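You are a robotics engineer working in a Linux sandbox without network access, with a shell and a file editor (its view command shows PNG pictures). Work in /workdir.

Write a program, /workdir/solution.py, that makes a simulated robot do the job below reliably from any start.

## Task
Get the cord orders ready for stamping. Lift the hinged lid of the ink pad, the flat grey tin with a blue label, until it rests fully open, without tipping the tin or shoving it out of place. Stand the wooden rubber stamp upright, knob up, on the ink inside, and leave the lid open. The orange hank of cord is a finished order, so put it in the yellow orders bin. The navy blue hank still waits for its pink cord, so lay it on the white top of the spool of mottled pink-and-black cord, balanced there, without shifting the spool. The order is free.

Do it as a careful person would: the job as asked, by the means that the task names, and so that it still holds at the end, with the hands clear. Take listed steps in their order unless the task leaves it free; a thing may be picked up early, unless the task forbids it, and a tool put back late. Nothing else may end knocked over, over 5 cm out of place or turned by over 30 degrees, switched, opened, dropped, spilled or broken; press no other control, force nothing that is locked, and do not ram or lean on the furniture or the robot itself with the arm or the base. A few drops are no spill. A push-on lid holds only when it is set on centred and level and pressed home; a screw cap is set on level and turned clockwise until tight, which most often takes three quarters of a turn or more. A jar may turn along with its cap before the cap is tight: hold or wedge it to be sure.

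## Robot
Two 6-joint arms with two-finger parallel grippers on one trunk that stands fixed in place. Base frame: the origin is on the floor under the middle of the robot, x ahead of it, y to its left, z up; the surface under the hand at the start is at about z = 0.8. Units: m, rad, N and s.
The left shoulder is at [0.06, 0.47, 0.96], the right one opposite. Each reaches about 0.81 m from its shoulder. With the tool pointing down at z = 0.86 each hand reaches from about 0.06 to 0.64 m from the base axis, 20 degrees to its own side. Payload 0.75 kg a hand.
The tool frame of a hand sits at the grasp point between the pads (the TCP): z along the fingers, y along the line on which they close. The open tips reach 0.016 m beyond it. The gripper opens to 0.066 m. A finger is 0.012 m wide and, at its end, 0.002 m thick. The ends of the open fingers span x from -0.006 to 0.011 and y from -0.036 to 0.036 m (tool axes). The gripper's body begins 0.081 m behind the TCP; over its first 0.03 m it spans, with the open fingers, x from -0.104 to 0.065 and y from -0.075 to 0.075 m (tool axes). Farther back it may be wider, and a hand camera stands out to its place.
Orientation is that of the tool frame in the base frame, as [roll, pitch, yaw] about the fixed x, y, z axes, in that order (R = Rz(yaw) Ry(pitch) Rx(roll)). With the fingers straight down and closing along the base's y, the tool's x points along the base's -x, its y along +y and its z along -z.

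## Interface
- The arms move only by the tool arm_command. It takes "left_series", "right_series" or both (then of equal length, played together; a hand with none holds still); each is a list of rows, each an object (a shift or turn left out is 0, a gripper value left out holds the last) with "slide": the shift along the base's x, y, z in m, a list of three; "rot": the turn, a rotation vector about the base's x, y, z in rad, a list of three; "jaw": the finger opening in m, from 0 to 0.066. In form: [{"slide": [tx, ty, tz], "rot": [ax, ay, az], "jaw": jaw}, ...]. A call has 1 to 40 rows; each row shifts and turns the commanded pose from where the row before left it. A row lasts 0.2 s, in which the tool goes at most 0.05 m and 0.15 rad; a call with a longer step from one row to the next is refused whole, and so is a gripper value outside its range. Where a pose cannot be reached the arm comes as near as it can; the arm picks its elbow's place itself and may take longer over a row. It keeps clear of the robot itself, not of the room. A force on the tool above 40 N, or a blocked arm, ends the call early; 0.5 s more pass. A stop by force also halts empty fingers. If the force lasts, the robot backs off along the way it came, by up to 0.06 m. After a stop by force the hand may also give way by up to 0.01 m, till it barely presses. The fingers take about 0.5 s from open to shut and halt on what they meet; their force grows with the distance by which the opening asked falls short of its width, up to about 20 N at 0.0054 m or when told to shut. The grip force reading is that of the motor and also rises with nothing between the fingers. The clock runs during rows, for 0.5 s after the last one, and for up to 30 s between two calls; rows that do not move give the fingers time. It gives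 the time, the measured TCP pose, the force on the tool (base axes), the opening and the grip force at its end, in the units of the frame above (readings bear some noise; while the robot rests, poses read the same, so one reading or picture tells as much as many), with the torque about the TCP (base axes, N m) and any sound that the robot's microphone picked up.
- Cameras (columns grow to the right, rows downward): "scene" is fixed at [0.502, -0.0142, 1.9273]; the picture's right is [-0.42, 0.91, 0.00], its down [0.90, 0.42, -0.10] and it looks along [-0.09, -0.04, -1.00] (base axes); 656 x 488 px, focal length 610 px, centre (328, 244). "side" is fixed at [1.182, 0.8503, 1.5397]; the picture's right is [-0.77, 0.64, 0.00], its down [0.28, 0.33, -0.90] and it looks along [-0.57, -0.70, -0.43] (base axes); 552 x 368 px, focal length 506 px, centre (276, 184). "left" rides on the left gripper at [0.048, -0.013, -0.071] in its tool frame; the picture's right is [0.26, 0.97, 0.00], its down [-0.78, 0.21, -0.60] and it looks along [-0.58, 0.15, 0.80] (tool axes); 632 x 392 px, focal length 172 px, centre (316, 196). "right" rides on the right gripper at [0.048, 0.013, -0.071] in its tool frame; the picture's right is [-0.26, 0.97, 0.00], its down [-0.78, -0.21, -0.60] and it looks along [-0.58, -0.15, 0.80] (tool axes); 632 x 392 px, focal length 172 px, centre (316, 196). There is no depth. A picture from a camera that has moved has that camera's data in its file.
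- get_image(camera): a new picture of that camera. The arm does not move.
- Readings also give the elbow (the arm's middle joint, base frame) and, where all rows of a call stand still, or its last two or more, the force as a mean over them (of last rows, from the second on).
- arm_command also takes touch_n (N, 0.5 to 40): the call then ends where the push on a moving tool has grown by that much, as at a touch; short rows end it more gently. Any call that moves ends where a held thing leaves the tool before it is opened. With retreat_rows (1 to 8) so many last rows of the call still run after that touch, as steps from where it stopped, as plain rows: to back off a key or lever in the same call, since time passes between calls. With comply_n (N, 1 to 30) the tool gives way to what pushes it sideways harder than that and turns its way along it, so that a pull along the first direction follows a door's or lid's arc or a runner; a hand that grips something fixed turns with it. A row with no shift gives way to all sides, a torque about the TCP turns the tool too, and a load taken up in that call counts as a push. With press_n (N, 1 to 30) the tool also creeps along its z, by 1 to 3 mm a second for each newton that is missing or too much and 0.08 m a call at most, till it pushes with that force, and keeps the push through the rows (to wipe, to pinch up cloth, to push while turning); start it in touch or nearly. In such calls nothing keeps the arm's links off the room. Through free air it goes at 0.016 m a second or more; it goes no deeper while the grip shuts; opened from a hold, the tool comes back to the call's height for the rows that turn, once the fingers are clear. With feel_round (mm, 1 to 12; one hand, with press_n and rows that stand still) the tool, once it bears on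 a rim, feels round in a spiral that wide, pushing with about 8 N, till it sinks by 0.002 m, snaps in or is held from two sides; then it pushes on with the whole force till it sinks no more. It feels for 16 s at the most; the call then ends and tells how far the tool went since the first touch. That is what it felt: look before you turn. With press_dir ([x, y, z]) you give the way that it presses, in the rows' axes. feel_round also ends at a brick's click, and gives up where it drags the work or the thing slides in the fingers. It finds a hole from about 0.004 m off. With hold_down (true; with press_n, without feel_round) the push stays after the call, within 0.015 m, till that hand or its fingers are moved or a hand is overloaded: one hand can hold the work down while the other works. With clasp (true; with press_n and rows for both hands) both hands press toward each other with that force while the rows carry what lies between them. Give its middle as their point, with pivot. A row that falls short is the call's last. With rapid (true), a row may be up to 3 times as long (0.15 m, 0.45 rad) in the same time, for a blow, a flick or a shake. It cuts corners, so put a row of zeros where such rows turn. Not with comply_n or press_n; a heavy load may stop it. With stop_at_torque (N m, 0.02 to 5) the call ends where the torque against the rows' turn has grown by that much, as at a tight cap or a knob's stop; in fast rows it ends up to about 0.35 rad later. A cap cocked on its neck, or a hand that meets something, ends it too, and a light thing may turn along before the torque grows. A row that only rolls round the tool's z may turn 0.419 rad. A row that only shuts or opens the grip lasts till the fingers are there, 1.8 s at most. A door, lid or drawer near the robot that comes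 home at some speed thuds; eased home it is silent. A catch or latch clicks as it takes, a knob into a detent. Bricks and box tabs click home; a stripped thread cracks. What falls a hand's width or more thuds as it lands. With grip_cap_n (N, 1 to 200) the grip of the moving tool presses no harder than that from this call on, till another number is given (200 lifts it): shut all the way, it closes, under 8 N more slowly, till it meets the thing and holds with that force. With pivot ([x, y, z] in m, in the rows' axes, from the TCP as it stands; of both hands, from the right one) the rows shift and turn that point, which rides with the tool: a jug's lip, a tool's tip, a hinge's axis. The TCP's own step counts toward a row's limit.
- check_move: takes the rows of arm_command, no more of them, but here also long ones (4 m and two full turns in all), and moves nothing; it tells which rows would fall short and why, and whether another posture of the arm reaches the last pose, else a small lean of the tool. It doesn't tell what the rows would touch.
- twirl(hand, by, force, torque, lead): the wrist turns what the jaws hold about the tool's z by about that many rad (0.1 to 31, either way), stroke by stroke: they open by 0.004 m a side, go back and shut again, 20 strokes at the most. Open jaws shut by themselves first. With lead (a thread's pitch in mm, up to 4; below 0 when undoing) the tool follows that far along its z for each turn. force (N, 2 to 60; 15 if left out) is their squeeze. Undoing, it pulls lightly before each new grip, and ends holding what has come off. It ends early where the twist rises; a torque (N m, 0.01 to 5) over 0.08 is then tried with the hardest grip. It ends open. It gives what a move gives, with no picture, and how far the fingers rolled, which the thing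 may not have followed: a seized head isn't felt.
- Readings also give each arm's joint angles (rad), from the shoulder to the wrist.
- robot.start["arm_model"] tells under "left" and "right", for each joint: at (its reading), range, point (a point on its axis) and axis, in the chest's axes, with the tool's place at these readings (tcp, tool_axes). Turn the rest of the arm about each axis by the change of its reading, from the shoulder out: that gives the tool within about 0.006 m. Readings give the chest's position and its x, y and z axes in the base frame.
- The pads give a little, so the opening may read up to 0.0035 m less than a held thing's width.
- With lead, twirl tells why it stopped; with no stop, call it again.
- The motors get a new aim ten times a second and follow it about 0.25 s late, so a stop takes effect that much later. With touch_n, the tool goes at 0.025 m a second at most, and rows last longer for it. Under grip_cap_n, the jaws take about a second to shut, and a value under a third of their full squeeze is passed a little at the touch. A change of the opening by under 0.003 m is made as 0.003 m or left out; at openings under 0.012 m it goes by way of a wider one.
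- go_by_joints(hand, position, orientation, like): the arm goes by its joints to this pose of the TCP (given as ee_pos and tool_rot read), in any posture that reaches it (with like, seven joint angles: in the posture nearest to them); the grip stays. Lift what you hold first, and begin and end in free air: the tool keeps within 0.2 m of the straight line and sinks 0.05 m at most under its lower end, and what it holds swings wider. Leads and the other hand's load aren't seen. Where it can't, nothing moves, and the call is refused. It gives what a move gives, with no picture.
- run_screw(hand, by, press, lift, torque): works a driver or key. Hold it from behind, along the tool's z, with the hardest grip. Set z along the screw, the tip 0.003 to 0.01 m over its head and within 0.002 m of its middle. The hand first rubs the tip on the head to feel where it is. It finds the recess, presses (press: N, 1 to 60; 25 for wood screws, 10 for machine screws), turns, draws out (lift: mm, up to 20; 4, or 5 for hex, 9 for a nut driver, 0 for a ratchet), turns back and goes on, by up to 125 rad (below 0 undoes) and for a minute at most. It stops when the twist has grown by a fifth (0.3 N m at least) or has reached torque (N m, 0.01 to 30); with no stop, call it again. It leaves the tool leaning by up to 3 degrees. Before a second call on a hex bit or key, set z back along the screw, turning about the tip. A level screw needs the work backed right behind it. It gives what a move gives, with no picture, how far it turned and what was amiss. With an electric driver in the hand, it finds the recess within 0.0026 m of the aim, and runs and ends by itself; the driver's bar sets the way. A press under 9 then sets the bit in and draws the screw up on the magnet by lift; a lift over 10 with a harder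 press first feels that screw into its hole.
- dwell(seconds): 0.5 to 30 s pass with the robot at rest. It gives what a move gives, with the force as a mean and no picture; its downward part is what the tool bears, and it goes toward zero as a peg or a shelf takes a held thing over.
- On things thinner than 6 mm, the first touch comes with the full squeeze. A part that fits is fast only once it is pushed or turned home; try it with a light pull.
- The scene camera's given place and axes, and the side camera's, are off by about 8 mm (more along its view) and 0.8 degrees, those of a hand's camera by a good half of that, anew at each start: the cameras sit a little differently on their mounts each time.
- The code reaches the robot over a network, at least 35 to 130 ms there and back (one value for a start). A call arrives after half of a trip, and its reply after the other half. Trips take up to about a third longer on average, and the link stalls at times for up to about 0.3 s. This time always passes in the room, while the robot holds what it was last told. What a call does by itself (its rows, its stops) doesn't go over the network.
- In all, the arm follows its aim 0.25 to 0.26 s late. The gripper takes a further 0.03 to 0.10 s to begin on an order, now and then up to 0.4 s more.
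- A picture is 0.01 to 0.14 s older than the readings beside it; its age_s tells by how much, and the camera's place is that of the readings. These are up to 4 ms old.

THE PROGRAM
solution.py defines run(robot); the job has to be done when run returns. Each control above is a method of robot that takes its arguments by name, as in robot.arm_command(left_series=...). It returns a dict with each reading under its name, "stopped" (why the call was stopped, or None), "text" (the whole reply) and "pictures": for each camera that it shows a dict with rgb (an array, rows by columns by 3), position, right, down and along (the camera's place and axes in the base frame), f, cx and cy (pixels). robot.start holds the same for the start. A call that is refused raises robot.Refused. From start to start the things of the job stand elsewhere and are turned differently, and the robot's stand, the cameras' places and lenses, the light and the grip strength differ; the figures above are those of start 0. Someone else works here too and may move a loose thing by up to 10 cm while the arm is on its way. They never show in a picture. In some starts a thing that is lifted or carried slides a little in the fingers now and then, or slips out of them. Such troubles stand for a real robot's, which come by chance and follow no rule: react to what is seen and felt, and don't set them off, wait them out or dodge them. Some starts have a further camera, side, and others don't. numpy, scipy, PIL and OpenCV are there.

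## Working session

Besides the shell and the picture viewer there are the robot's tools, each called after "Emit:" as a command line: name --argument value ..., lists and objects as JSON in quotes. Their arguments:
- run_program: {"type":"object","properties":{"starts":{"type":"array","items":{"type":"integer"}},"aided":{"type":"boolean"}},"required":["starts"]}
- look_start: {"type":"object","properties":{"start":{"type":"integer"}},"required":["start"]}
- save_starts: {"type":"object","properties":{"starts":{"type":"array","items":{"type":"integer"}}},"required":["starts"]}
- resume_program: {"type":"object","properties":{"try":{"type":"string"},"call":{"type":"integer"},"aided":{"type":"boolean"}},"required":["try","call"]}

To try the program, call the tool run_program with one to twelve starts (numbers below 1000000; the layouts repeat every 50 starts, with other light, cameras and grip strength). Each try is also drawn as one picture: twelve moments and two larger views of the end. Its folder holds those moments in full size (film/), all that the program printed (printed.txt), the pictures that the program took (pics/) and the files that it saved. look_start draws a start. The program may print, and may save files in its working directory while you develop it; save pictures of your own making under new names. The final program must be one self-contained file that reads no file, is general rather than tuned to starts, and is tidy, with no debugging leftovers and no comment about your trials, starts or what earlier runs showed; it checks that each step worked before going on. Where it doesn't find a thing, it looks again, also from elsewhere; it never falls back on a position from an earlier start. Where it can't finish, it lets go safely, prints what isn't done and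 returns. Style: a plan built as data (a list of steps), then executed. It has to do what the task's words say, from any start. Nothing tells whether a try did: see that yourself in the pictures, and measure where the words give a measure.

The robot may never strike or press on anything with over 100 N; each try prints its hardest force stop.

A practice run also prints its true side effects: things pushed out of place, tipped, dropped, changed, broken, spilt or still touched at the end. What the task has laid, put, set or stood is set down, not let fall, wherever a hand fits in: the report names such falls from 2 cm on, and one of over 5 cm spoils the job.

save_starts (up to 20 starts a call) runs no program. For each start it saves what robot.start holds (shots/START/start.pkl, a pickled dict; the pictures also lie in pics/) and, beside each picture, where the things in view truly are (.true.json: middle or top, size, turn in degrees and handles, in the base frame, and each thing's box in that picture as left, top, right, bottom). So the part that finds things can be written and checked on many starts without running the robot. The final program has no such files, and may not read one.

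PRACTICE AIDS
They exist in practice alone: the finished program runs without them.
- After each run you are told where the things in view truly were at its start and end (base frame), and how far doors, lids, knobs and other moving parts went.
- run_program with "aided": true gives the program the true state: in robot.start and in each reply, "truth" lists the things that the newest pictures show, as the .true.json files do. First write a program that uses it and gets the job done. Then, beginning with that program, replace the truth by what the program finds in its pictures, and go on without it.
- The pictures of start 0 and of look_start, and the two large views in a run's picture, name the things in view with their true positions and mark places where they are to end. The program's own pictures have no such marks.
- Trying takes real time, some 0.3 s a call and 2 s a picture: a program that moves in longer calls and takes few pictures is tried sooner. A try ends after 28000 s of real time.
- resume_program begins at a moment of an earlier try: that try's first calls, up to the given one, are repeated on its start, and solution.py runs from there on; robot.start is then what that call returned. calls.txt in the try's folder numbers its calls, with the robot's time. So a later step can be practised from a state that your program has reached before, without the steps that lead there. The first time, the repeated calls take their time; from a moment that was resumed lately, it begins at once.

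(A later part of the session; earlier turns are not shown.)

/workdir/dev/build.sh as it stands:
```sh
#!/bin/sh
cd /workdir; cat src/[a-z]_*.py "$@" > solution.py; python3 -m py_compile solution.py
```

```bash
cd /workdir; cat src/i_job.py
```

```text
# ---------------------------------------------------------------- the job

LOOKOUTS = [np.array([x, y, TABLE]) for x, y in ((0.58, 0.05), (0.56, -0.2), (0.54, 0.28), (0.34, -0.12), (0.34, 0.2))]
CLOSE = 0.016  # how far off a thing may be at a second look


@dataclass
class Held:
    """A thing in a hand: how it is carried, and the tool's pose and correction with which it was taken."""
    name: str
    plan: Carry
    home: Poses
    correction: tuple


class Job:
    """What the robot knows of the table, and what it can do there."""

    def __init__(self, robot):
        self.link = Link(robot)
        self.arms = [Arm(self.link, hand) for hand in HANDS]
        self.spools = {}    # remembered, since a hank may hide one; placed as by the scene camera
        self.in_scene = set()  # the spools that the scene camera has shown: those are forgotten once they are gone
        self.new_names = (f'spool {n}' for n in itertools.count(1))
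        self.seen = {}      # all things, as the scene camera places them
        self.things = {}    # all things, as the arms' readings place them
        self.fixes = {}     # by name: a thing's place by the scene camera, and the offset that a hand's camera found
        self.headings = {}  # by name: a thing's heading, once a hand's camera has confirmed it
        self.glimpsed = {}  # things hidden from the scene camera that a hand's camera found
        self.held = None
        self.open_from = LID_OPEN - 3 * DEG  # the least reading of the lid by the scene camera that counts as open

    # ------------------------------------------------------------ looking

    def park(self):
        for arm in self.arms:
            if not arm.parked:
                arm.travel(arm.berth, DOWN, solids_of(self.things))
            if len(arm.mounts) < 2:
                arm.grip(JAW)
                arm.mounts.append(hand_camera_mount(self.link.picture(arm.hand), arm.hand))

    def name_spool(self, spool):
        """The name of the known spool at this place, or a new name."""
        known = (name for name, other in self.spools.items() if near(spool, other, 0.06))
        return next(itertools.chain(known, self.new_names))

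    def survey(self):
        """Finds the things with the scene camera, and corrects them by the fixes on things that haven't moved."""
        view = View(self.link.picture('scene'))
        like = likenesses(view)
        spools = {self.name_spool(spool): spool for spool in find_spools(view, like)}
        self.spools.update(spools)
        found = find_things(view, like, self.spools.values(), self.headings.get('tin'))
        for name in self.in_scene - set(spools):
            if name in self.spools and not any(near(self.spools[name], thing, 0.07) for thing in found.values()):
                del self.spools[name]
        self.in_scene |= set(spools)
        self.seen = {**found, **self.spools}
        self.fixes = {name: (pos, offset) for name, (pos, offset) in self.fixes.items()
                      if name in self.seen and np.linalg.norm(self.seen[name].pos - pos) < 0.006}
        offset = np.median([offset for _, offset in self.fixes.values()] or [np.zeros(3)], 0)
        self.glimpsed = {name: thing for name, thing in self.glimpsed.items() if name not in self.seen}
        self.things = {**copy.deepcopy(self.glimpsed),
                       **{name: replace(thing, pos=thing.pos + offset) for name, thing in self.seen.items()}}
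        for arm in self.arms:
            arm.correct()

    def peer(self, spot, slant):
        """Brings the nearer hand's camera to look down on a spot of the table, with the hand at a slant."""
        arm = min(self.arms, key=lambda arm: np.linalg.norm(spot - arm.shoulder))
        ahead = unit((spot - arm.shoulder) * [1, 1, 0])
        rot = about(2, np.arctan2(ahead[1], ahead[0])) @ about(1, -slant) @ DOWN
        arm.travel(spot - (0.02 + 0.125 * slant) * ahead + 0.24 * UP, rot, solids_of(self.things))
        return arm

    def search(self, names):
        """Looks with the hands' cameras for things that the scene camera doesn't show, first where they were meant to go."""
        missing = set(names) - set(self.things)
        for spot in [on_table(self.things[name].pos) for name in names if name not in missing][-1:] + LOOKOUTS:
            view = self.peer(spot, 0).view()
            found = find_things(view, likenesses(view), self.spools.values(), self.headings.get('tin'))
            self.glimpsed.update({name: found[name] for name in missing & set(found)})
            missing -= set(found)
            if not missing:
                return
            self.park()
        raise Setback('not found: ' + ', '.join(missing))

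    def locate(self, arm, name, view, radius, lid_doubt=None):
        """Fits a thing to a hand's view. Corrects the arm's height and lean, and all places, by it."""
        thing = self.things[name]
        fit = Fit(view, MODELS.get(name, spool_model), thing, arm.forward(arm.q)[0])
        state = np.r_[0, 0, arm.rise, arm.twist, thing.lid]
        spread = np.array([0.6 * radius, 0.6 * radius, 0.007, 0.045, 0.045, 0.06, lid_doubt or (0.08 if thing.lid else 0.005)])
        state, match, length = fit.settle(state, np.r_[np.zeros(6), thing.lid], spread, radius)
        if match < 0.45 or length < 60 or np.abs(state[3:6]).max() > 14 * DEG or abs(state[2]) > 0.025:
            raise Setback(f'the {name} is not where it was seen')
        arm.correct(state[2], state[3:6], under_way=True)
        for other in self.things.values():
            other.pos = other.pos - [state[0], state[1], 0]
        return state

    def look(self, arm, name, radius=0.03, lid_doubt=None):
        """Corrects by the empty hand's camera, and gives the angle of the thing's lid.

        A large shift may mean that the thing was moved: that takes a new survey.
        """
        self.glimpsed.pop(name, None)
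        state = self.locate(arm, name, arm.view(), radius, lid_doubt)
        moved = np.hypot(*state[:2]) > 0.022 and name in self.seen and name not in self.fixes
        self.headings[name] = self.things[name].yaw
        if name in self.seen:
            self.fixes[name] = self.seen[name].pos, (self.things[name].pos - self.seen[name].pos) * [1, 1, 0]
        if moved:
            raise Setback(f'the {name} may have been moved')
        return state[6]

    def pick_out_spool(self):
        """Looks at the spools within reach from the side, and names the one with pink-and-black cord."""
        scores, offsets, lookouts = {}, {}, list(LOOKOUTS[:3])
        while max(scores.values(), default=0) < 0.5:
            names = sorted((name for name in self.spools if name not in scores), key=lambda name: self.spools[name].pos[0])
            if not names and not lookouts:
                break
            arm = self.peer(self.things[names[0]].pos if names else lookouts.pop(0), 32 * DEG)
            view, offset = arm.view(), np.zeros(3)
            if names:
                scores[names[0]] = 0
                try:
                    self.locate(arm, names[0], view, 0.045)
                except Setback:
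                    self.spools.pop(names[0])
                else:
                    view.pos, view.rot = arm.camera()
                    offset = offsets[names[0]] = self.things[names[0]].pos - self.spools[names[0]].pos
                    scores[names[0]] = pinkness(view, self.things[names[0]])
            for spool in find_spools(view, likenesses(view)):
                spool.pos = spool.pos - offset
                self.spools.setdefault(self.name_spool(spool), spool)
            self.things = {**{name: replace(spool, pos=spool.pos + offset) for name, spool in self.spools.items()}, **self.things}
            self.park()
        name = max(scores, key=scores.get, default=None)
        if not name or scores[name] < 0.15:
            raise Setback('no spool of pink-and-black cord was found')
        self.spools['pink'] = self.spools.pop(name)
        self.in_scene.discard('pink')
        self.fixes['pink'] = self.spools['pink'].pos, offsets[name]

    # ------------------------------------------------------------ taking and putting

    def carry(self, name, goal):
        plan = best_carry(self.arms, self.things, name, goal)
        if not plan.arm or plan.grasp.cost > 8:
            relay = plan_relay(self.arms, self.things, name, goal, self.things)
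            plan = relay if relay.cost + 3 < plan.cost else plan
        self.move(name, plan)

    def move(self, name, plan):
        if not plan.arm:
            raise Setback(f'no way to carry the {name} was found')
        self.put(name, self.take(name, plan))

    def grasp_pose(self, name, plan):
        return self.things[name].place(plan.grasp.pos), self.things[name].rot @ plan.grasp.rot

    def take(self, name, plan):
        arm = plan.arm
        for _ in range(3):
            pos, rot = self.grasp_pose(name, plan)
            arm.travel(over(pos, rot, PICK_HOVER), rot, solids_of(self.things))
            self.look(arm, name)
            plan = plan_carry(arm, self.things, name, plan.goal, like=rot)
            if not plan.arm:
                raise Setback(f'the {name} is out of reach after all')
            if np.linalg.norm(rotvec(self.grasp_pose(name, plan)[1] @ rot.T)) < 0.3:
                break
        pos, rot = self.grasp_pose(name, plan)
        arm.reach(pos + 0.035 * UP, rot)
        self.look(arm, name, CLOSE)
        arm.grip(PICK_JAW)
        pos, rot = self.grasp_pose(name, plan)
        arm.reach(pos + 0.028 * UP, rot, 0.006)
        if self.things[name].kind == 'hank':
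            arm.line(pos + 0.012 * UP, rot, 0.006)
            if arm.touch_down(pos - TIP_GAP * UP, rot, beyond=0.012, early=0.012):
                arm.rise += pos[2] - TIP_GAP - arm.pose[0][2]
        arm.reach(pos, rot, 0.006, 0.0015)
        arm.grip(0)
        if not 0.014 < arm.width < 0.036:
            raise Setback(f'the fingers did not close on the {name}')
        self.held = Held(name, plan, Poses(pos, rot, 0), (arm.rise, arm.twist))
        self.check_hold(name, plan)
        arm.line(pos + 0.04 * UP, rot, 0.01)
        return plan

    def put(self, name, plan):
        arm, goal, put = plan.arm, plan.goal, plan.put
        if goal.target:
            aside = goal.aside * arm.sign * unit(put.rot[:, 1] * [-1, -1, 0])
            arm.travel(over(put.pos, put.rot, goal.hover) + aside, put.rot, solids_of(self.things, name), plan.load)
            self.check_hold(name, plan)
            self.locate(arm, goal.target, arm.view(plan.load), goal.doubt)
            put, _ = plan_put(arm, self.things, name, plan.grasp, goal, like=put.rot)
            if not np.isfinite(put.cost):
                raise Setback(f'no way to put the {name} down was found')
        hover = over(put.pos, put.rot, goal.hover)
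        arm.travel(hover, put.rot, solids_of(self.things, name), plan.load)
        self.check_hold(name, plan)
        arm.reach(put.pos + 0.5 * goal.hover * UP, arm.within_reach(put.pos + 0.5 * goal.hover * UP, put.rot), 0.012)
        arm.line(put.pos + 0.018 * UP, put.rot, 0.008)
        arm.touch_down(put.pos, put.rot, goal.press)
        arm.grip(max(goal.jaw, arm.width + 0.01))
        self.held = None
        rot = put.rot @ plan.grasp.rot.T
        self.things[name] = Thing(self.things[name].kind, put.pos - rot @ plan.grasp.pos, np.arctan2(rot[1, 0], rot[0, 0]))
        arm.line(put.pos + 0.5 * goal.hover * UP, put.rot, 0.008)
        arm.line(hover + 0.02 * UP, put.rot)
        arm.grip(JAW)

    def check_hold(self, name, plan):
        if plan.arm.width < 0.01:
            raise Setback(f'the {name} has slipped from the fingers')

    def recover(self):
        """After a setback: sets down what is held where it came from, opens the hands and lifts them clear."""
        for arm in self.arms:
            if not arm.parked:
                arm.setbacks.append(arm.q)
        held = self.held
        if held and held.plan.arm.width > 0.01:
            held.plan.arm.back_off()
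            held.plan.arm.correct(*held.correction)
            self.put(held.name, replace(held.plan, goal=Goal(None, None), put=held.home))
        self.held = None
        for arm in self.arms:
            if arm.width < JAW - 0.004:
                arm.grip(min(arm.width + 0.014, JAW), grip_cap_n=200)
            arm.back_off()
            arm.grip(JAW)

    # ------------------------------------------------------------ the lid

    def in_tin(self, pose):
        return self.things['tin'].place(pose[0]), self.things['tin'].rot @ pose[1]

    def move_stamp_aside(self):
        later = {**self.things, 'tin': replace(self.things['tin'], lid=LID_OPEN)}
        self.move('stamp', plan_relay(self.arms, self.things, 'stamp', ON_INK, later))

    def open_lid(self):
        """Plans for the lid's angle as the scene camera read it, and again if the hand's camera reads another."""
        tin = self.things['tin']
        for _ in range(3):
            cost, arm, way = plan_lid(self.arms, self.things)
            if not np.isfinite(cost):
                break
            arm.travel(*self.in_tin(way.hover()), solids_of(self.things))
            angle = self.look(arm, 'tin', lid_doubt=0.3)
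            planned, tin.lid = tin.lid, angle if angle > SHUT else 0.0
            if tin.lid > LID_OPEN - 5 * DEG:
                self.open_from = min(self.open_from, self.seen.get('tin', tin).lid - 5 * DEG)
                return
            if abs(tin.lid - planned) < 8 * DEG:
                (self.swing_lid if isinstance(way, Hook) else self.raise_lid)(arm, way)
                return
        if 'stamp' not in self.things or not near(self.things['stamp'], tin, 0.16):
            raise Setback('no way to open the lid was found')
        self.move_stamp_aside()

    def follow_arc(self, arm, way, start, end, stride):
        """Takes the lid along its arc in short moves, each of which makes up for the last one's error."""
        stops = np.linspace(start, end, int((end - start) / stride) + 2)
        for low, high in zip(stops, stops[1:]):
            arm.play(arm.aim(*self.in_tin(way.along(np.arange(high, low + 0.1 * DEG, -2.5 * DEG)[::-1]))))
            self.stage(arm, way, high)

    def stage(self, arm, way, angle):
        pass

    def swing_lid(self, arm, hook):
        hook = route_hook(arm, self.things, Hook(self.things['tin'].lid, hook.spin))
        if not np.isfinite(hook.cost):
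            raise Setback('the lid is out of reach after all')
        hover, near, beside = hook.entry(hook.leans[0], hook.sways[0])
        arm.line(*self.in_tin(hover))
        arm.reach(*self.in_tin(near))
        self.look(arm, 'tin', CLOSE)
        arm.reach(*self.in_tin(near), 0.006)
        arm.reach(*self.in_tin(beside), 0.006, 0.0012)
        if self.look(arm, 'tin', CLOSE) < hook.start - 9 * DEG:
            raise Setback('the lid has sunk')
        arm.reach(*self.in_tin(hook.along(hook.start)), 0.003, 0.0012)
        if not hook.start:
            self.follow_arc(arm, hook, 0, AJAR - 0.1 * DEG, 15 * DEG)
            self.things['tin'].lid = AJAR
            arm.line(*self.in_tin(hook.along(AJAR - 8 * DEG)), 0.004)
            hook = replace(hook, start=AJAR - 8 * DEG)
            arm.reach(*self.in_tin(hook.along(hook.start)), 0.004)
            if self.look(arm, 'tin', CLOSE) < AJAR / 2:
                raise Setback('the finger has missed the tab')
            self.stage(arm, hook, hook.start)
        self.follow_arc(arm, hook, hook.start, LID_OPEN + 3 * DEG, 24 * DEG)
        self.things['tin'].lid = LID_OPEN
        self.open_from -= 5 * DEG
        for pose in hook.exit(hook.leans[-1], hook.sways[-1]):
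            arm.line(*self.in_tin(pose), 0.008)

    def raise_lid(self, arm, pinch):
        pos, rot = pinch.along(0.0)
        arm.line(*self.in_tin(pinch.hover()))
        arm.reach(*self.in_tin((pos + [0, -0.002, 0.028], rot)))
        self.look(arm, 'tin', CLOSE)
        arm.grip(pinch.jaw)
        arm.reach(*self.in_tin((pos + [0, -0.004, 0.02], rot)), 0.006)
        arm.reach(*self.in_tin((pos + [0, -0.003, 0], rot)), 0.005, 0.0012)
        self.look(arm, 'tin', CLOSE)
        arm.reach(*self.in_tin((pos, rot)), 0.003, 0.001)
        arm.grip(0, grip_cap_n=4)
        if not 0.024 < arm.width < 0.034:
            raise Setback('the fingers did not close on the tab')
        self.follow_arc(arm, pinch, 0, pinch.lift, 7 * DEG)
        arm.grip(pinch.jaw, grip_cap_n=200)
        self.things['tin'].lid = pinch.lift
        pos, rot = self.in_tin(pinch.along(pinch.lift))
        arm.line(pos + 0.06 * UP, rot, 0.01)
        arm.grip(JAW)

    # ------------------------------------------------------------ checks

    def lies(self, name, target, half, low, high):
        """Whether a thing's foot is seen within `half` of the target's middle, between two heights."""
        if name not in self.things or target not in self.things:
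            return False
        place = self.things[target].local(self.things[name].pos)
        return (np.abs(place[:2]) < half).all() and low < place[2] < high

    def lid_is_open(self):
        """A glint on the lid's rim can take degrees off the reading, so each push to its stop lowers the bar a little."""
        return 'tin' in self.things and self.things['tin'].lid > self.open_from - 6 * DEG * self.stamp_on_ink()

    def stamp_on_ink(self):
        if not self.lies('stamp', 'tin', INK_HALF, 0.005, 0.02) or self.things['stamp'].fall != UPRIGHT:
            return False
        block = self.things['tin'].local(self.things['stamp'].place(shape_points('stamp')))
        return (np.abs(block - PAD_MIDDLE)[:, :2] < INK_HALF).all()

    def stamp_clears_lid(self):
        if self.lid_is_open() or 'stamp' not in self.things or 'tin' not in self.things:
            return True
        sweep = self.things['tin'].block(0, 0.022, 0.055, 0.07, 0.1)
        return sweep.distance(self.things['stamp'].place(shape_points('stamp'))).min() > 0.02


# ---------------------------------------------------------------- the plan

@dataclass(eq=False)
class Step:
    aim: str
    done: callable
    act: callable
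    needs: tuple = ()
    after: tuple = ()
    tries: int = 6


SPOOL_KNOWN = Step('the spool of pink-and-black cord is picked out', lambda job: 'pink' in job.spools, Job.pick_out_spool, tries=3)
LID_IS_OPEN = Step("the ink pad's lid rests fully open", Job.lid_is_open, Job.open_lid, needs=('tin',), tries=8)
PLAN = [
    SPOOL_KNOWN,
    Step('the orange hank lies in the yellow bin', lambda job: job.lies('orange', 'bin', BIN_HALF - 0.012, -0.01, 0.02),
         lambda job: job.carry('orange', IN_BIN), needs=('orange', 'bin')),
    Step('the navy hank lies on the pink spool', lambda job: job.lies('navy', 'pink', 0.028, 0.1, 0.14),
         lambda job: job.carry('navy', ON_SPOOL), needs=('navy', 'pink'), after=(SPOOL_KNOWN,)),
    Step('the stamp stands clear of the lid', Job.stamp_clears_lid, Job.move_stamp_aside, tries=4),
    LID_IS_OPEN,
    Step('the stamp stands on the ink', Job.stamp_on_ink,
         lambda job: job.carry('stamp', ON_INK), needs=('stamp', 'tin'), after=(LID_IS_OPEN,)),
]


def attempt(action, *arguments):
    """Runs an action and says whether it went through."""
    try:
        action(*arguments)
    except (Setback, ValueError, ArithmeticError, LookupError, cv2.error) as setback:
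        print('Setback:', setback)
        return False
    return True


def run(robot):
    job, tried = Job(robot), dict.fromkeys(PLAN, 0)
    while True:
        attempt(job.park) or attempt(job.park)
        attempt(job.survey) or attempt(job.survey)
        undone = [step for step in PLAN if not step.done(job)]
        ready = [step for step in undone if tried[step] < step.tries and not set(step.after) & set(undone)]
        if not ready:
            break
        step = ready[0]
        tried[step] += 1
        if not (attempt(step.act, job) if set(step.needs) <= set(job.things) else attempt(job.search, step.needs)):
            attempt(job.recover) or attempt(job.recover)
    for step in undone:
        print('Not done:', step.aim)
    if not undone:
        print('All done.')
```

```bash
cd /workdir; sh dev/build.sh dev/x_log.py; cat dev/sum.py; cat dev/x_drop.py; cat dev/n.sh
```

```text
import sys,glob,re
for d in sorted(glob.glob('/workdir/runs/'+sys.argv[1])):
    L=open(d+'/notes.txt').read().split('\n'); S=[l for l in L if l.startswith('survey')]
    print(d.split('/')[-1],S[-1][7:].split()[1],*[l.strip()[12:] for l in L if 'end of swing' in l],'|',*[l[8:110]+';' for l in L if l.startswith(('SETBACK','CRASH'))])


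# fault injection: let each named thing go once, after lifting and tilting it
DROP={'stamp':1}
_take=Job.take
def take(self,name,plan):
    plan=_take(self,name,plan); arm=plan.arm
    if DROP.get(name) and plan.goal.target:
        DROP[name]-=1; pos,rot=arm.pose; rng=np.random.default_rng(int(abs(pos[1])*1e5))
        for _ in range(30):
            a=self.things[name].yaw+rng.integers(2)*np.pi+rng.normal()*.2; r=turn(np.array([np.cos(a),np.sin(a),0])*1.0)@rot
            if np.isfinite(arm.cost(pos[None],r[None],solids_of(self.things,name),.04)[0]): break
        arm.line(pos-.02*UP,r); arm.grip(.05); arm.line(pos+.04*UP,rot); arm.grip(0); note('DROPPED',name)
    return plan
Job.take=take
_sv=Job.survey
def survey(self):
    _sv(self); s=self.things.get('stamp'); t=TRUE.get('rubber stamp',{})
    note('   stamp',s and (s.fall[0],round(s.fall[1]/DEG),round(s.yaw/DEG),s.pos),'true',t.get('tilt'),t.get('yaw'),t.get('centre'))
Job.survey=survey
del PLAN[:3]
#!/bin/sh
# short notes
sed -e 's/The move stopped[^ ]*//; s/{.touch_n.: 3.5} -> .* pos/TOUCH pos/; s/  -> / /; s/   cmd/  /; s/left/L/; s/right/R/' -e 's/, /,/g' /workdir/runs/$1/notes.txt | cut -c1-${2:-170}
```

Emit:
run_program --starts '[22,23,2,6,26,27,30,33]'

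```text
start 22: the program ran to its end; ended at 282 s after 154 calls; force stops 0; side effects: ink pad was pushed out of place; picture: runs/020_start22/film.png
truly, at the start (base frame, m): ink pad's lid middle [0.413, 0.053, 0.818], turned to -0.0 degrees (shut 0.0, open 130.0); rubber stamp middle [0.292, 0.19, 0.839], turned -55.0 degrees; ink pad middle [0.413, 0.058, 0.808], turned -2.0 degrees; orange hank of cord middle [0.279, -0.05, 0.815], turned -35.0 degrees; order bin middle [0.528, -0.202, 0.862], turned -89.0 degrees; navy blue hank of cord middle [0.312, 0.384, 0.815], turned -135.0 degrees; pink camouflage cord spool middle [0.568, 0.061, 0.859], turned 14.0 degrees; white cord spool middle [0.597, 0.266, 0.856], turned -90.0 degrees; pink camouflage cord end middle [0.577, 0.116, 0.804]
truly, at the end (base frame, m): ink pad's lid middle [0.402, 0.212, 0.849], turned to 129.2 degrees (shut 0.0, open 130.0); rubber stamp middle [0.401, 0.149, 0.853], turned 3.0 degrees; ink pad middle [0.406, 0.15, 0.808], turned 4.0 degrees; orange hank of cord middle [0.523, -0.206, 0.819], turned 2.0 degrees; order bin middle [0.53, -0.201, 0.863], turned -89.0 degrees; navy blue hank of cord middle [0.571, 0.061, 0.93], turned -50.0 degrees; pink camouflage cord spool middle [0.569, 0.06, 0.859], turned 14.0 degrees; scale's gram and metre key middle [0.563, -0.441, 0.838], slid to -0.0 (shut 0.0, open 0.004); scale's ZERO key middle [0.563, -0.413, 0.838], slid to -0.0 (shut 0.0, open 0.004); scale's ON key middle [0.563, -0.385, 0.838], slid to -0.0 (shut 0.0, open 0.004)
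truly, parts that move: ink pad's lid turns from 0 (shut) to 130 (open) degrees: -0 at the start, -0 to 129.2 on the way, 129.2 at the end; scale's gram and metre key slides from 0 (shut) to 4 (open) mm: -0 at the start, -0 to -0 on the way, -0 at the end; scale's ZERO key slides from 0 (shut) to 4 (open) mm: -0 at the start, -0 to -0 on the way, -0 at the end; scale's ON key slides from 0 (shut) to 4 (open) mm: -0 at the start, -0 to -0 on the way, -0 at the end; scale pan slides from -2 (shut) to 8 (open) mm: -0 at the start, -0 to -0 on the way, -0 at the end
Setback: the tin is not where it was seen
All done.

start 23: the program ran to its end; ended at 334 s after 180 calls; force stops 0; side effects: none; picture: runs/020_start23/film.png
truly, at the start (base frame, m): ink pad's lid middle [0.399, 0.026, 0.818], turned to -0.0 degrees (shut 0.0, open 130.0); rubber stamp middle [0.309, 0.137, 0.839], turned -5.0 degrees; ink pad middle [0.394, 0.024, 0.808], turned 103.0 degrees; orange hank of cord middle [0.303, -0.141, 0.815], turned -43.0 degrees; order bin middle [0.604, -0.148, 0.862], turned -70.0 degrees; navy blue hank of cord middle [0.364, 0.314, 0.815], turned -96.0 degrees; pink camouflage cord spool middle [0.55, 0.141, 0.859], turned -99.0 degrees; white cord spool middle [0.597, 0.266, 0.856], turned -90.0 degrees; pink camouflage cord end middle [0.597, 0.111, 0.804]
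truly, at the end (base frame, m): ink pad's lid middle [0.328, 0.005, 0.849], turned to 130.0 degrees (shut 0.0, open 130.0); rubber stamp middle [0.389, 0.026, 0.853], turned -76.0 degrees; ink pad middle [0.389, 0.021, 0.808], turned 105.0 degrees; orange hank of cord middle [0.577, -0.154, 0.819], turned 19.0 degrees; order bin middle [0.604, -0.148, 0.863], turned -70.0 degrees; navy blue hank of cord middle [0.546, 0.145, 0.93], turned 131.0 degrees; pink camouflage cord spool middle [0.55, 0.141, 0.859], turned -99.0 degrees; scale's gram and metre key middle [0.563, -0.441, 0.838], slid to -0.0 (shut 0.0, open 0.004); scale's ZERO key middle [0.563, -0.413, 0.838], slid to -0.0 (shut 0.0, open 0.004); scale's ON key middle [0.563, -0.385, 0.838], slid to -0.0 (shut 0.0, open 0.004)
truly, parts that move: ink pad's lid turns from 0 (shut) to 130 (open) degrees: -0 at the start, -0 to 130 on the way, 130 at the end; scale's gram and metre key slides from 0 (shut) to 4 (open) mm: -0 at the start, -0 to -0 on the way, -0 at the end; scale's ZERO key slides from 0 (shut) to 4 (open) mm: -0 at the start, -0 to -0 on the way, -0 at the end; scale's ON key slides from 0 (shut) to 4 (open) mm: -0 at the start, -0 to -0 on the way, -0 at the end; scale pan slides from -2 (shut) to 8 (open) mm: -0 at the start, -0 to -0 on the way, -0 at the end
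Setback: the right arm stays [-0.     0.005  0.015] off its aim
All done.

start 2: the program ran to its end; ended at 341 s after 189 calls; force stops 0; side effects: none; picture: runs/020_start2/film.png
truly, at the start (base frame, m): ink pad's lid middle [0.302, 0.12, 0.818], turned to -0.0 degrees (shut 0.0, open 130.0); rubber stamp middle [0.411, 0.128, 0.839], turned 118.0 degrees; ink pad middle [0.297, 0.12, 0.808], turned 86.0 degrees; orange hank of cord middle [0.326, -0.109, 0.815], turned -84.0 degrees; order bin middle [0.535, -0.163, 0.862], turned 87.0 degrees; navy blue hank of cord middle [0.371, 0.338, 0.815], turned -71.0 degrees; pink camouflage cord spool middle [0.584, 0.137, 0.859], turned 93.0 degrees; pink camouflage cord end middle [0.531, 0.156, 0.804]; white cord spool middle [0.597, 0.266, 0.856], turned -90.0 degrees
truly, at the end (base frame, m): ink pad's lid middle [0.23, 0.126, 0.849], turned to 130.0 degrees (shut 0.0, open 130.0); rubber stamp middle [0.297, 0.121, 0.853], turned 87.0 degrees; ink pad middle [0.292, 0.121, 0.808], turned 85.0 degrees; orange hank of cord middle [0.578, -0.176, 0.819], turned -4.0 degrees; order bin middle [0.621, -0.178, 0.863], turned 85.0 degrees; navy blue hank of cord middle [0.581, 0.141, 0.93], turned 133.0 degrees; pink camouflage cord spool middle [0.584, 0.137, 0.859], turned 93.0 degrees; scale's gram and metre key middle [0.563, -0.441, 0.838], slid to -0.0 (shut 0.0, open 0.004); scale's ZERO key middle [0.563, -0.413, 0.838], slid to -0.0 (shut 0.0, open 0.004); scale's ON key middle [0.563, -0.385, 0.838], slid to -0.0 (shut 0.0, open 0.004); sealer's switch middle [0.582, -0.654, 0.858], slid to 0.0 (shut 0.0, open 0.016)
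truly, parts that move: ink pad's lid turns from 0 (shut) to 130 (open) degrees: -0 at the start, -0 to 130 on the way, 130 at the end; scale's gram and metre key slides from 0 (shut) to 4 (open) mm: -0 at the start, -0 to -0 on the way, -0 at the end; scale's ZERO key slides from 0 (shut) to 4 (open) mm: -0 at the start, -0 to -0 on the way, -0 at the end; scale's ON key slides from 0 (shut) to 4 (open) mm: -0 at the start, -0 to -0 on the way, -0 at the end; scale pan slides from -2 (shut) to 8 (open) mm: -0 at the start, -0 to -0 on the way, -0 at the end; sealer's switch slides from 0 (shut) to 16 (open) mm: 0 at the start, 0 to 0 on the way, 0 at the end
Setback: the bin is not where it was seen
All done.

start 6: the program ran to its end; ended at 317 s after 177 calls; force stops 0; side effects: none; picture: runs/020_start6/film.png
truly, at the start (base frame, m): ink pad's lid middle [0.448, 0.103, 0.818], turned to -0.0 degrees (shut 0.0, open 130.0); rubber stamp middle [0.33, 0.141, 0.839], turned -8.0 degrees; ink pad middle [0.443, 0.104, 0.808], turned 76.0 degrees; orange hank of cord middle [0.357, -0.054, 0.815], turned -110.0 degrees; order bin middle [0.628, -0.194, 0.862], turned -57.0 degrees; navy blue hank of cord middle [0.383, 0.276, 0.815], turned -103.0 degrees; pink camouflage cord spool middle [0.592, 0.024, 0.859], turned 18.0 degrees; white cord spool middle [0.597, 0.216, 0.856], turned -90.0 degrees; pink camouflage cord end middle [0.597, 0.08, 0.804]
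truly, at the end (base frame, m): ink pad's lid middle [0.376, 0.119, 0.849], turned to 130.0 degrees (shut 0.0, open 130.0); rubber stamp middle [0.44, 0.107, 0.853], turned 78.0 degrees; ink pad middle [0.437, 0.106, 0.808], turned 78.0 degrees; orange hank of cord middle [0.599, -0.212, 0.819], turned -145.0 degrees; order bin middle [0.628, -0.194, 0.863], turned -57.0 degrees; navy blue hank of cord middle [0.59, 0.024, 0.93], turned -21.0 degrees; pink camouflage cord spool middle [0.592, 0.024, 0.859], turned 18.0 degrees; scale's ZERO key middle [0.563, -0.463, 0.838], slid to -0.0 (shut 0.0, open 0.004); scale's gram and metre key middle [0.563, -0.491, 0.838], slid to -0.0 (shut 0.0, open 0.004); scale's ON key middle [0.563, -0.435, 0.838], slid to -0.0 (shut 0.0, open 0.004)
truly, parts that move: ink pad's lid turns from 0 (shut) to 130 (open) degrees: -0 at the start, -0 to 130 on the way, 130 at the end; scale's ZERO key slides from 0 (shut) to 4 (open) mm: -0 at the start, -0 to -0 on the way, -0 at the end; scale's gram and metre key slides from 0 (shut) to 4 (open) mm: -0 at the start, -0 to -0 on the way, -0 at the end; scale's ON key slides from 0 (shut) to 4 (open) mm: -0 at the start, -0 to -0 on the way, -0 at the end; scale pan slides from -2 (shut) to 8 (open) mm: -0 at the start, -0 to -0 on the way, -0 at the end
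All done.

start 26: the program ran to its end; ended at 308 s after 164 calls; force stops 1, the hardest at 40 N; side effects: none; picture: runs/020_start26/film.png
truly, at the start (base frame, m): ink pad's lid middle [0.465, -0.032, 0.818], turned to -0.0 degrees (shut 0.0, open 130.0); rubber stamp middle [0.513, 0.087, 0.839], turned -118.0 degrees; ink pad middle [0.465, -0.027, 0.808], turned 5.0 degrees; orange hank of cord middle [0.412, -0.267, 0.815], turned -83.0 degrees; order bin middle [0.592, -0.264, 0.862], turned 98.0 degrees; navy blue hank of cord middle [0.507, 0.209, 0.815], turned -53.0 degrees; pink camouflage cord spool middle [0.621, -0.064, 0.859], turned 146.0 degrees
truly, at the end (base frame, m): ink pad's lid middle [0.458, 0.038, 0.849], turned to 130.0 degrees (shut 0.0, open 130.0); rubber stamp middle [0.465, -0.026, 0.853], turned -174.0 degrees; ink pad middle [0.465, -0.025, 0.808], turned 6.0 degrees; orange hank of cord middle [0.565, -0.269, 0.819], turned 9.0 degrees; order bin middle [0.592, -0.264, 0.863], turned 98.0 degrees; navy blue hank of cord middle [0.63, -0.045, 0.929], turned -11.0 degrees; pink camouflage cord spool middle [0.621, -0.064, 0.859], turned 146.0 degrees
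truly, parts that move: ink pad's lid turns from 0 (shut) to 130 (open) degrees: -0 at the start, -0 to 130 on the way, 130 at the end; scale's ON key slides from 0 (shut) to 4 (open) mm: -0 at the start, -0 to -0 on the way, -0 at the end; scale's ZERO key slides from 0 (shut) to 4 (open) mm: -0 at the start, -0 to -0 on the way, -0 at the end; scale's gram and metre key slides from 0 (shut) to 4 (open) mm: -0 at the start, -0 to -0 on the way, -0 at the end; scale pan slides from -2 (shut) to 8 (open) mm: -0 at the start, -0 to -0 on the way, -0 at the end
Setback: the orange is not where it was seen
Setback: the left arm stopped: stopped in row 3 (left hand): the force on the tool passed its limit at 40 N (the readings are from after the stop); the commanded pose is now the measured one
All done.

start 27: the program ran to its end; ended at 328 s after 179 calls; force stops 0; side effects: none; picture: runs/020_start27/film.png
truly, at the start (base frame, m): ink pad's lid middle [0.491, -0.021, 0.818], turned to -0.0 degrees (shut 0.0, open 130.0); rubber stamp middle [0.312, 0.292, 0.839], turned 141.0 degrees; ink pad middle [0.486, -0.021, 0.808], turned 100.0 degrees; orange hank of cord middle [0.334, -0.109, 0.815], turned -171.0 degrees; order bin middle [0.55, -0.18, 0.862], turned -90.0 degrees; navy blue hank of cord middle [0.351, 0.397, 0.815], turned 158.0 degrees; pink camouflage cord spool middle [0.549, 0.114, 0.859], turned 25.0 degrees; pink camouflage cord end middle [0.547, 0.17, 0.804]
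truly, at the end (base frame, m): ink pad's lid middle [0.416, -0.045, 0.849], turned to 130.0 degrees (shut 0.0, open 130.0); rubber stamp middle [0.475, -0.021, 0.853], turned 109.0 degrees; ink pad middle [0.476, -0.026, 0.808], turned 108.0 degrees; orange hank of cord middle [0.529, -0.183, 0.819], turned 178.0 degrees; order bin middle [0.55, -0.18, 0.863], turned -90.0 degrees; navy blue hank of cord middle [0.546, 0.117, 0.93], turned -62.0 degrees; pink camouflage cord spool middle [0.549, 0.114, 0.859], turned 25.0 degrees; scale's gram and metre key middle [0.563, -0.441, 0.838], slid to -0.0 (shut 0.0, open 0.004); scale's ZERO key middle [0.563, -0.413, 0.838], slid to -0.0 (shut 0.0, open 0.004); scale's ON key middle [0.563, -0.385, 0.838], slid to -0.0 (shut 0.0, open 0.004)
truly, parts that move: ink pad's lid turns from 0 (shut) to 130 (open) degrees: -0 at the start, -0 to 130 on the way, 130 at the end; scale's gram and metre key slides from 0 (shut) to 4 (open) mm: -0 at the start, -0 to -0 on the way, -0 at the end; scale's ZERO key slides from 0 (shut) to 4 (open) mm: -0 at the start, -0 to -0 on the way, -0 at the end; scale's ON key slides from 0 (shut) to 4 (open) mm: -0 at the start, -0 to -0 on the way, -0 at the end; scale pan slides from -2 (shut) to 8 (open) mm: -0 at the start, -0 to -0 on the way, -0 at the end
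Setback: the navy may have been moved
Setback: the fingers did not close on the tab
All done.

start 30: the program ran to its end; ended at 306 s after 172 calls; force stops 0; side effects: none; picture: runs/020_start30/film.png
truly, at the start (base frame, m): ink pad's lid middle [0.424, -0.058, 0.818], turned to -0.0 degrees (shut 0.0, open 130.0); rubber stamp middle [0.332, 0.061, 0.839], turned 160.0 degrees; ink pad middle [0.429, -0.057, 0.808], turned -81.0 degrees; orange hank of cord middle [0.279, -0.17, 0.815], turned -68.0 degrees; order bin middle [0.55, -0.33, 0.862], turned -90.0 degrees; navy blue hank of cord middle [0.369, 0.237, 0.815], turned -23.0 degrees; pink camouflage cord spool middle [0.601, -0.064, 0.859], turned -173.0 degrees; white cord spool middle [0.597, 0.116, 0.856], turned -90.0 degrees; pink camouflage cord end middle [0.585, -0.118, 0.804]
truly, at the end (base frame, m): ink pad's lid middle [0.494, -0.044, 0.849], turned to 130.0 degrees (shut 0.0, open 130.0); rubber stamp middle [0.43, -0.062, 0.853], turned -90.0 degrees; ink pad middle [0.432, -0.055, 0.808], turned -80.0 degrees; orange hank of cord middle [0.553, -0.334, 0.819], turned 178.0 degrees; order bin middle [0.55, -0.33, 0.863], turned -90.0 degrees; navy blue hank of cord middle [0.598, -0.064, 0.93], turned 178.0 degrees; pink camouflage cord spool middle [0.601, -0.064, 0.859], turned -173.0 degrees; scale's ON key middle [0.563, -0.535, 0.838], slid to -0.0 (shut 0.0, open 0.004); scale's ZERO key middle [0.563, -0.563, 0.838], slid to -0.0 (shut 0.0, open 0.004); scale's gram and metre key middle [0.563, -0.591, 0.838], slid to -0.0 (shut 0.0, open 0.004)
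truly, parts that move: ink pad's lid turns from 0 (shut) to 130 (open) degrees: -0 at the start, -0 to 130 on the way, 130 at the end; scale's ON key slides from 0 (shut) to 4 (open) mm: -0 at the start, -0 to -0 on the way, -0 at the end; scale's ZERO key slides from 0 (shut) to 4 (open) mm: -0 at the start, -0 to -0 on the way, -0 at the end; scale's gram and metre key slides from 0 (shut) to 4 (open) mm: -0 at the start, -0 to -0 on the way, -0 at the end; scale pan slides from -2 (shut) to 8 (open) mm: -0 at the start, -0 to -0 on the way, -0 at the end
All done.

start 33: the program ran to its end; ended at 233 s after 138 calls; force stops 0; side effects: none; picture: runs/020_start33/film.png
truly, at the start (base frame, m): ink pad's lid middle [0.319, 0.056, 0.818], turned to -0.0 degrees (shut 0.0, open 130.0); rubber stamp middle [0.37, 0.209, 0.839], turned 61.0 degrees; ink pad middle [0.319, 0.061, 0.808], turned -2.0 degrees; orange hank of cord middle [0.472, 0.051, 0.815], turned -93.0 degrees; order bin middle [0.61, -0.139, 0.862], turned 9.0 degrees; navy blue hank of cord middle [0.479, 0.404, 0.815], turned 85.0 degrees; pink camouflage cord spool middle [0.581, 0.099, 0.859], turned -58.0 degrees; white cord spool middle [0.597, 0.266, 0.856], turned -90.0 degrees
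truly, at the end (base frame, m): ink pad's lid middle [0.322, 0.125, 0.849], turned to 129.8 degrees (shut 0.0, open 130.0); rubber stamp middle [0.317, 0.061, 0.853], turned -3.0 degrees; ink pad middle [0.319, 0.062, 0.808], turned -2.0 degrees; orange hank of cord middle [0.643, -0.178, 0.819], turned -69.0 degrees; order bin middle [0.61, -0.139, 0.863], turned 9.0 degrees; navy blue hank of cord middle [0.587, 0.1, 0.93], turned 151.0 degrees; pink camouflage cord spool middle [0.583, 0.097, 0.859], turned -58.0 degrees; scale's gram and metre key middle [0.563, -0.441, 0.838], slid to -0.0 (shut 0.0, open 0.004); scale's ZERO key middle [0.563, -0.413, 0.838], slid to -0.0 (shut 0.0, open 0.004); scale's ON key middle [0.563, -0.385, 0.838], slid to -0.0 (shut 0.0, open 0.004)
truly, parts that move: ink pad's lid turns from 0 (shut) to 130 (open) degrees: -0 at the start, -0 to 130 on the way, 129.8 at the end; scale's gram and metre key slides from 0 (shut) to 4 (open) mm: -0 at the start, -0 to -0 on the way, -0 at the end; scale's ZERO key slides from 0 (shut) to 4 (open) mm: -0 at the start, -0 to -0 on the way, -0 at the end; scale's ON key slides from 0 (shut) to 4 (open) mm: -0 at the start, -0 to -0 on the way, -0 at the end; scale pan slides from -2 (shut) to 8 (open) mm: -0 at the start, -0 to -0 on the way, -0 at the end
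All done.
```

```bash
cd /workdir; sh dev/n.sh 020_start22 170; echo; sh dev/n.sh 020_start26 170 | sed -n 1,50p
```

```text
survey#0 t13 ti(413,69,800) st(291,201,800) or(281,-38,800) na(311,396,800) bi(527,-190,800) pink? lid 0/None S1
== the spool of pink-and-black cord is picked out
  look#1 l spool 1 [ 1 14 -2] [0 0 0 0] q0.99 n292 w0.0661
  pinkness 0.92
survey#2 t30 ti(412,55,800) st(290,187,800) or(280,-52,800) na(309,382,800) bi(526,-204,800) pi(567,59,800) lid 0/None S2
== the orange hank lies in the yellow bin
  look#3 r orange [-3 -2  1] [ 2  0 -1  0] q0.77 n360 w0.0661
  look#4 r orange [2 1 0] [ 0  1 -1  0] q0.80 n440 w0.0661
   R 0.052  pos [0.2713,-0.0413,0.8541] w 0.052 F [0.0,3.8,6.3] 
   R -1 TOUCH pos [0.2655,-0.0428,0.8184] w 0.0524 F [-1.2,-3.5,0.8] 
   R 0  pos [0.2685,-0.0422,0.8228] w 0.0189 F [-0.4,3.2,-1.4] 
  held#5 w0.0189
  held#6 w0.0189
  look#7 r bin [0 4 0] [-2  0 -1  0] q0.70 n412 w0.0189
  held#8 w0.0189
   R -1 TOUCH pos [0.5138,-0.2097,0.8554] w 0.0189 F [1.3,0.4,1.3] 
   R 0.03  pos [0.5158,-0.208,0.856] w 0.0299 F [1.9,0.4,1.3] 
survey#9 t95 ti(412,55,800) st(290,187,800) or(522,-208,800) na(309,382,800) bi(528,-203,800) pi(567,59,800) lid 0/None S2
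== the navy hank lies on the pink spool
  look#10 l navy [ 1 -2  1] [-1  2  1  0] q0.89 n316 w0.0661
  look#11 l navy [-5 -1  1] [-3  0  1  0] q0.69 n396 w0.0661
   L 0.052  pos [0.309,0.3847,0.8539] w 0.052 F [-1.6,1.5,5.3] 
   L -1 TOUCH pos [0.3124,0.3867,0.8174] w 0.0518 F [-0.9,1.3,0.2] 
   L 0  pos [0.3157,0.3861,0.8223] w 0.0193 F [-2.4,-1.7,-3.0] 
  held#12 w0.0193
  held#13 w0.0191
  look#14 l pink [ 5  3 -1] [-1  1  1  0] q0.93 n288 w0.0191
  held#15 w0.0191
   L -1 TOUCH pos [0.5627,0.0623,0.9479] w 0.0189 F [-5.1,3.3,-3.3] 
   L -1 TOUCH pos [0.5641,0.0623,0.9452] w 0.0189 F [-14.1,11.0,-3.1] 
   L 0.056  pos [0.5656,0.0605,0.9438] w 0.056 F [-8.5,5.5,-3.0] 
survey#16 t150 ti(412,55,800) st(290,187,800) or(523,-208,800) na(570,59,918) bi(528,-203,800) pi(567,59,800) lid 0/None S2
== the ink pad's lid rests fully open
  look#17 r tin [ 0 -6  2] [ 4  1 -1 -2] q0.81 n624 w0.0659
  look#18 r tin [0 3 4] [ 2  1 -1  0] q0.81 n748 w0.0659
  look#19 r tin [0 0 4] [ 2  1 -2  0] q0.75 n816 w0.0659
  look#20 r tin [ -6 -12 -16] [-7  2 -6 16] q0.33 n896 w0.0659
SETBACK the tin is not where it was seen
survey#21 t195 ti(406,142,800) st(290,187,800) or(523,-208,800) na(569,60,918) bi(528,-203,800) pi(567,59,800) lid 19/None S2
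== the ink pad's lid rests fully open
  look#22 l tin [1 5 2] [-2  0  0 24] q0.84 n820 w0.0659
  look#23 l tin [ 0 -2  1] [-1  1  1 23] q0.88 n876 w0.0659
  look#24 l tin [-1 -1  0] [ 0  0  1 22] q0.81 n960 w0.0659
   end of swing lid None tilt None
survey#26 t242 ti(405,144,800) st(290,186,800) or(523,-209,800) na(570,59,918) bi(528,-204,800) pi(567,57,800) lid 128/None S2
== the stamp stands on the ink
  look#27 l stamp [-3 -2 -3] [1 0 2 0] q0.93 n228 w0.0659
  look#28 l stamp [ 0  0 -1] [ 1 -1  2  0] q0.92 n284 w0.0659
   L 0.052  pos [0.2908,0.1877,0.8928] w 0.0518 F [2.2,-1.7,5.0] 
   L 0  pos [0.292,0.1852,0.8596] w 0.0268 F [1.4,-1.6,10.8] 
  held#29 w0.0268
  held#30 w0.0268
  look#31 l tin [5 4 1] [ -1   3   2 126] q0.86 n644 w0.0268
  held#32 w0.0268
   L -1 TOUCH pos [0.4009,0.1421,0.8739] w 0.0266 F [-8.2,7.5,-1.8] 
   L 0.05  pos [0.4012,0.1419,0.8735] w 0.0497 F [6.3,-6.4,1.7] 
survey#33 t281 ti(405,145,800) st(400,145,814) or(522,-209,800) na(570,59,918) bi(528,-204,800) pi(567,57,800) lid 129/None S2

survey#0 t14 ti(465,-26,800) st(512,89,800) or(412,-263,800) na(509,210,800) bi(586,-261,800) pink? lid 0/None S2
== the spool of pink-and-black cord is picked out
  look#1 r spool 1 [ 5 -4  4] [3 3 0 0] q1.00 n280 w0.0660
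  pinkness 0.96
survey#2 t31 ti(460,-21,800) st(507,93,800) or(407,-258,800) na(504,214,800) bi(581,-257,800) pi(615,-59,800) lid 0/None S2
== the orange hank lies in the yellow bin
  look#3 r orange [-6  8 -5] [ 0  0 -4  0] q0.83 n304 w0.0660
  look#4 r orange [-12 -11  -1] [-1 -1 -5  0] q0.37 n388 w0.0660
SETBACK the orange is not where it was seen
survey#5 t60 ti(460,-21,800) st(507,93,800) or(410,-192,800) na(504,214,800) bi(581,-257,800) pi(615,-59,800) lid 0/None S2
== the orange hank lies in the yellow bin
  look#6 r orange [-6  7 -4] [-1  1 -3  0] q0.83 n336 w0.0660
  look#7 r orange [-2 -1 -3] [ 0  0 -4  0] q0.72 n424 w0.0660
   R 0.052  pos [0.4139,-0.1852,0.8618] w 0.052 F [9.1,10.0,-4.6] 
   R -1 TOUCH pos [0.4147,-0.1848,0.8185] w 0.0523 F [6.2,6.3,2.3] 
   R 0  pos [0.4135,-0.1818,0.8215] w 0.0185 F [-7.3,-7.8,0.6] 
  held#8 w0.0185
  held#9 w0.0185
  look#10 r bin [0 2 1] [ 0 -1 -4  0] q0.82 n340 w0.0185
  held#11 w0.0185
   R -1 TOUCH pos [0.5552,-0.2713,0.8527] w 0.0185 F [3.5,1.2,0.6] 
   R 0.03  pos [0.5551,-0.2713,0.8527] w 0.0305 F [14.5,6.2,3.1] 
survey#12 t114 ti(460,-21,800) st(507,93,800) or(557,-262,800) na(504,214,800) bi(581,-257,800) pi(615,-59,800) lid 0/None S2
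== the navy hank lies on the pink spool
  look#13 l navy [-4  2 -6] [-1  1 -1  0] q0.56 n264 w0.0660
  look#14 l navy [-2 -2 -6] [-1  0 -1  0] q0.52 n344 w0.0660
   L 0.052  pos [0.4956,0.2379,0.8668] w 0.052 F [-12.3,3.2,4.3] 
   L -1 TOUCH pos [0.4981,0.2397,0.83] w 0.0519 F [-0.8,-1.0,-1.1] 
   L 0  pos [0.4973,0.2407,0.8349] w 0.0186 F [-3.0,-1.0,-2.1] 
  held#15 w0.0186
  held#16 w0.0183
  look#17 l pink [ 1 -3  4] [0 0 0 0] q0.89 n324 w0.0183
  held#18 w0.0183
   L -1 TOUCH pos [0.5976,-0.0362,0.9573] w 0.0183 F [-21.0,18.4,-5.6] 
   L -1 TOUCH pos [0.5999,-0.037,0.9424] w 0.0183 F [-10.1,8.9,-3.4] 
   L 0.056  pos [0.5999,-0.037,0.9426] w 0.0563 F [-11.3,9.0,-3.0] 
   L -1 stopped in row 3 (left hand): the force on the tool passed its limit a pos [0.5978,-0.0367,0.9482] w 0.0563 F [-13.5,11.9,-1.3] 
SETBACK the L arm stopped: stopped in row 3 (left hand): the force on the tool passed its limit at 40 N (the readings are from after the stop); the commanded pose is now 
survey#19 t168 ti(460,-21,800) st(507,93,800) or(556,-262,800) na(625,-41,918) bi(581,-257,800) pi(615,-59,800) lid 0/None S2
== the stamp stands clear of the lid
  look#20 l stamp [-3  2  4] [ 3  2 -2  0] q0.67 n252 w0.0660
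  look#21 l stamp [-2  1  3] [4 4 0 0] q0.79 n336 w0.0660
   L 0.052  pos [0.5115,0.0891,0.8893] w 0.052 F [3.7,-1.6,5.6] 
   L 0  pos [0.5128,0.0878,0.8554] w 0.0261 F [-4.6,3.5,6.2] 
  held#22 w0.0261
  held#23 w0.0260
   L -1 TOUCH pos [0.4467,0.1975,0.8724] w 0.026 F [-11.9,6.1,-3.5] 
   L -1 TOUCH pos [0.4456,0.1977,0.8591] w 0.026 F [3.2,-1.7,0.8] 
   L 0.056  pos [0.4451,0.1979,0.8592] w 0.056 F [-4.5,1.8,-1.5] 
survey#24 t213 ti(460,-21,800) st(447,207,800) or(556,-262,800) na(625,-41,918) bi(581,-257,800) pi(615,-59,800) lid 0/None S2
```

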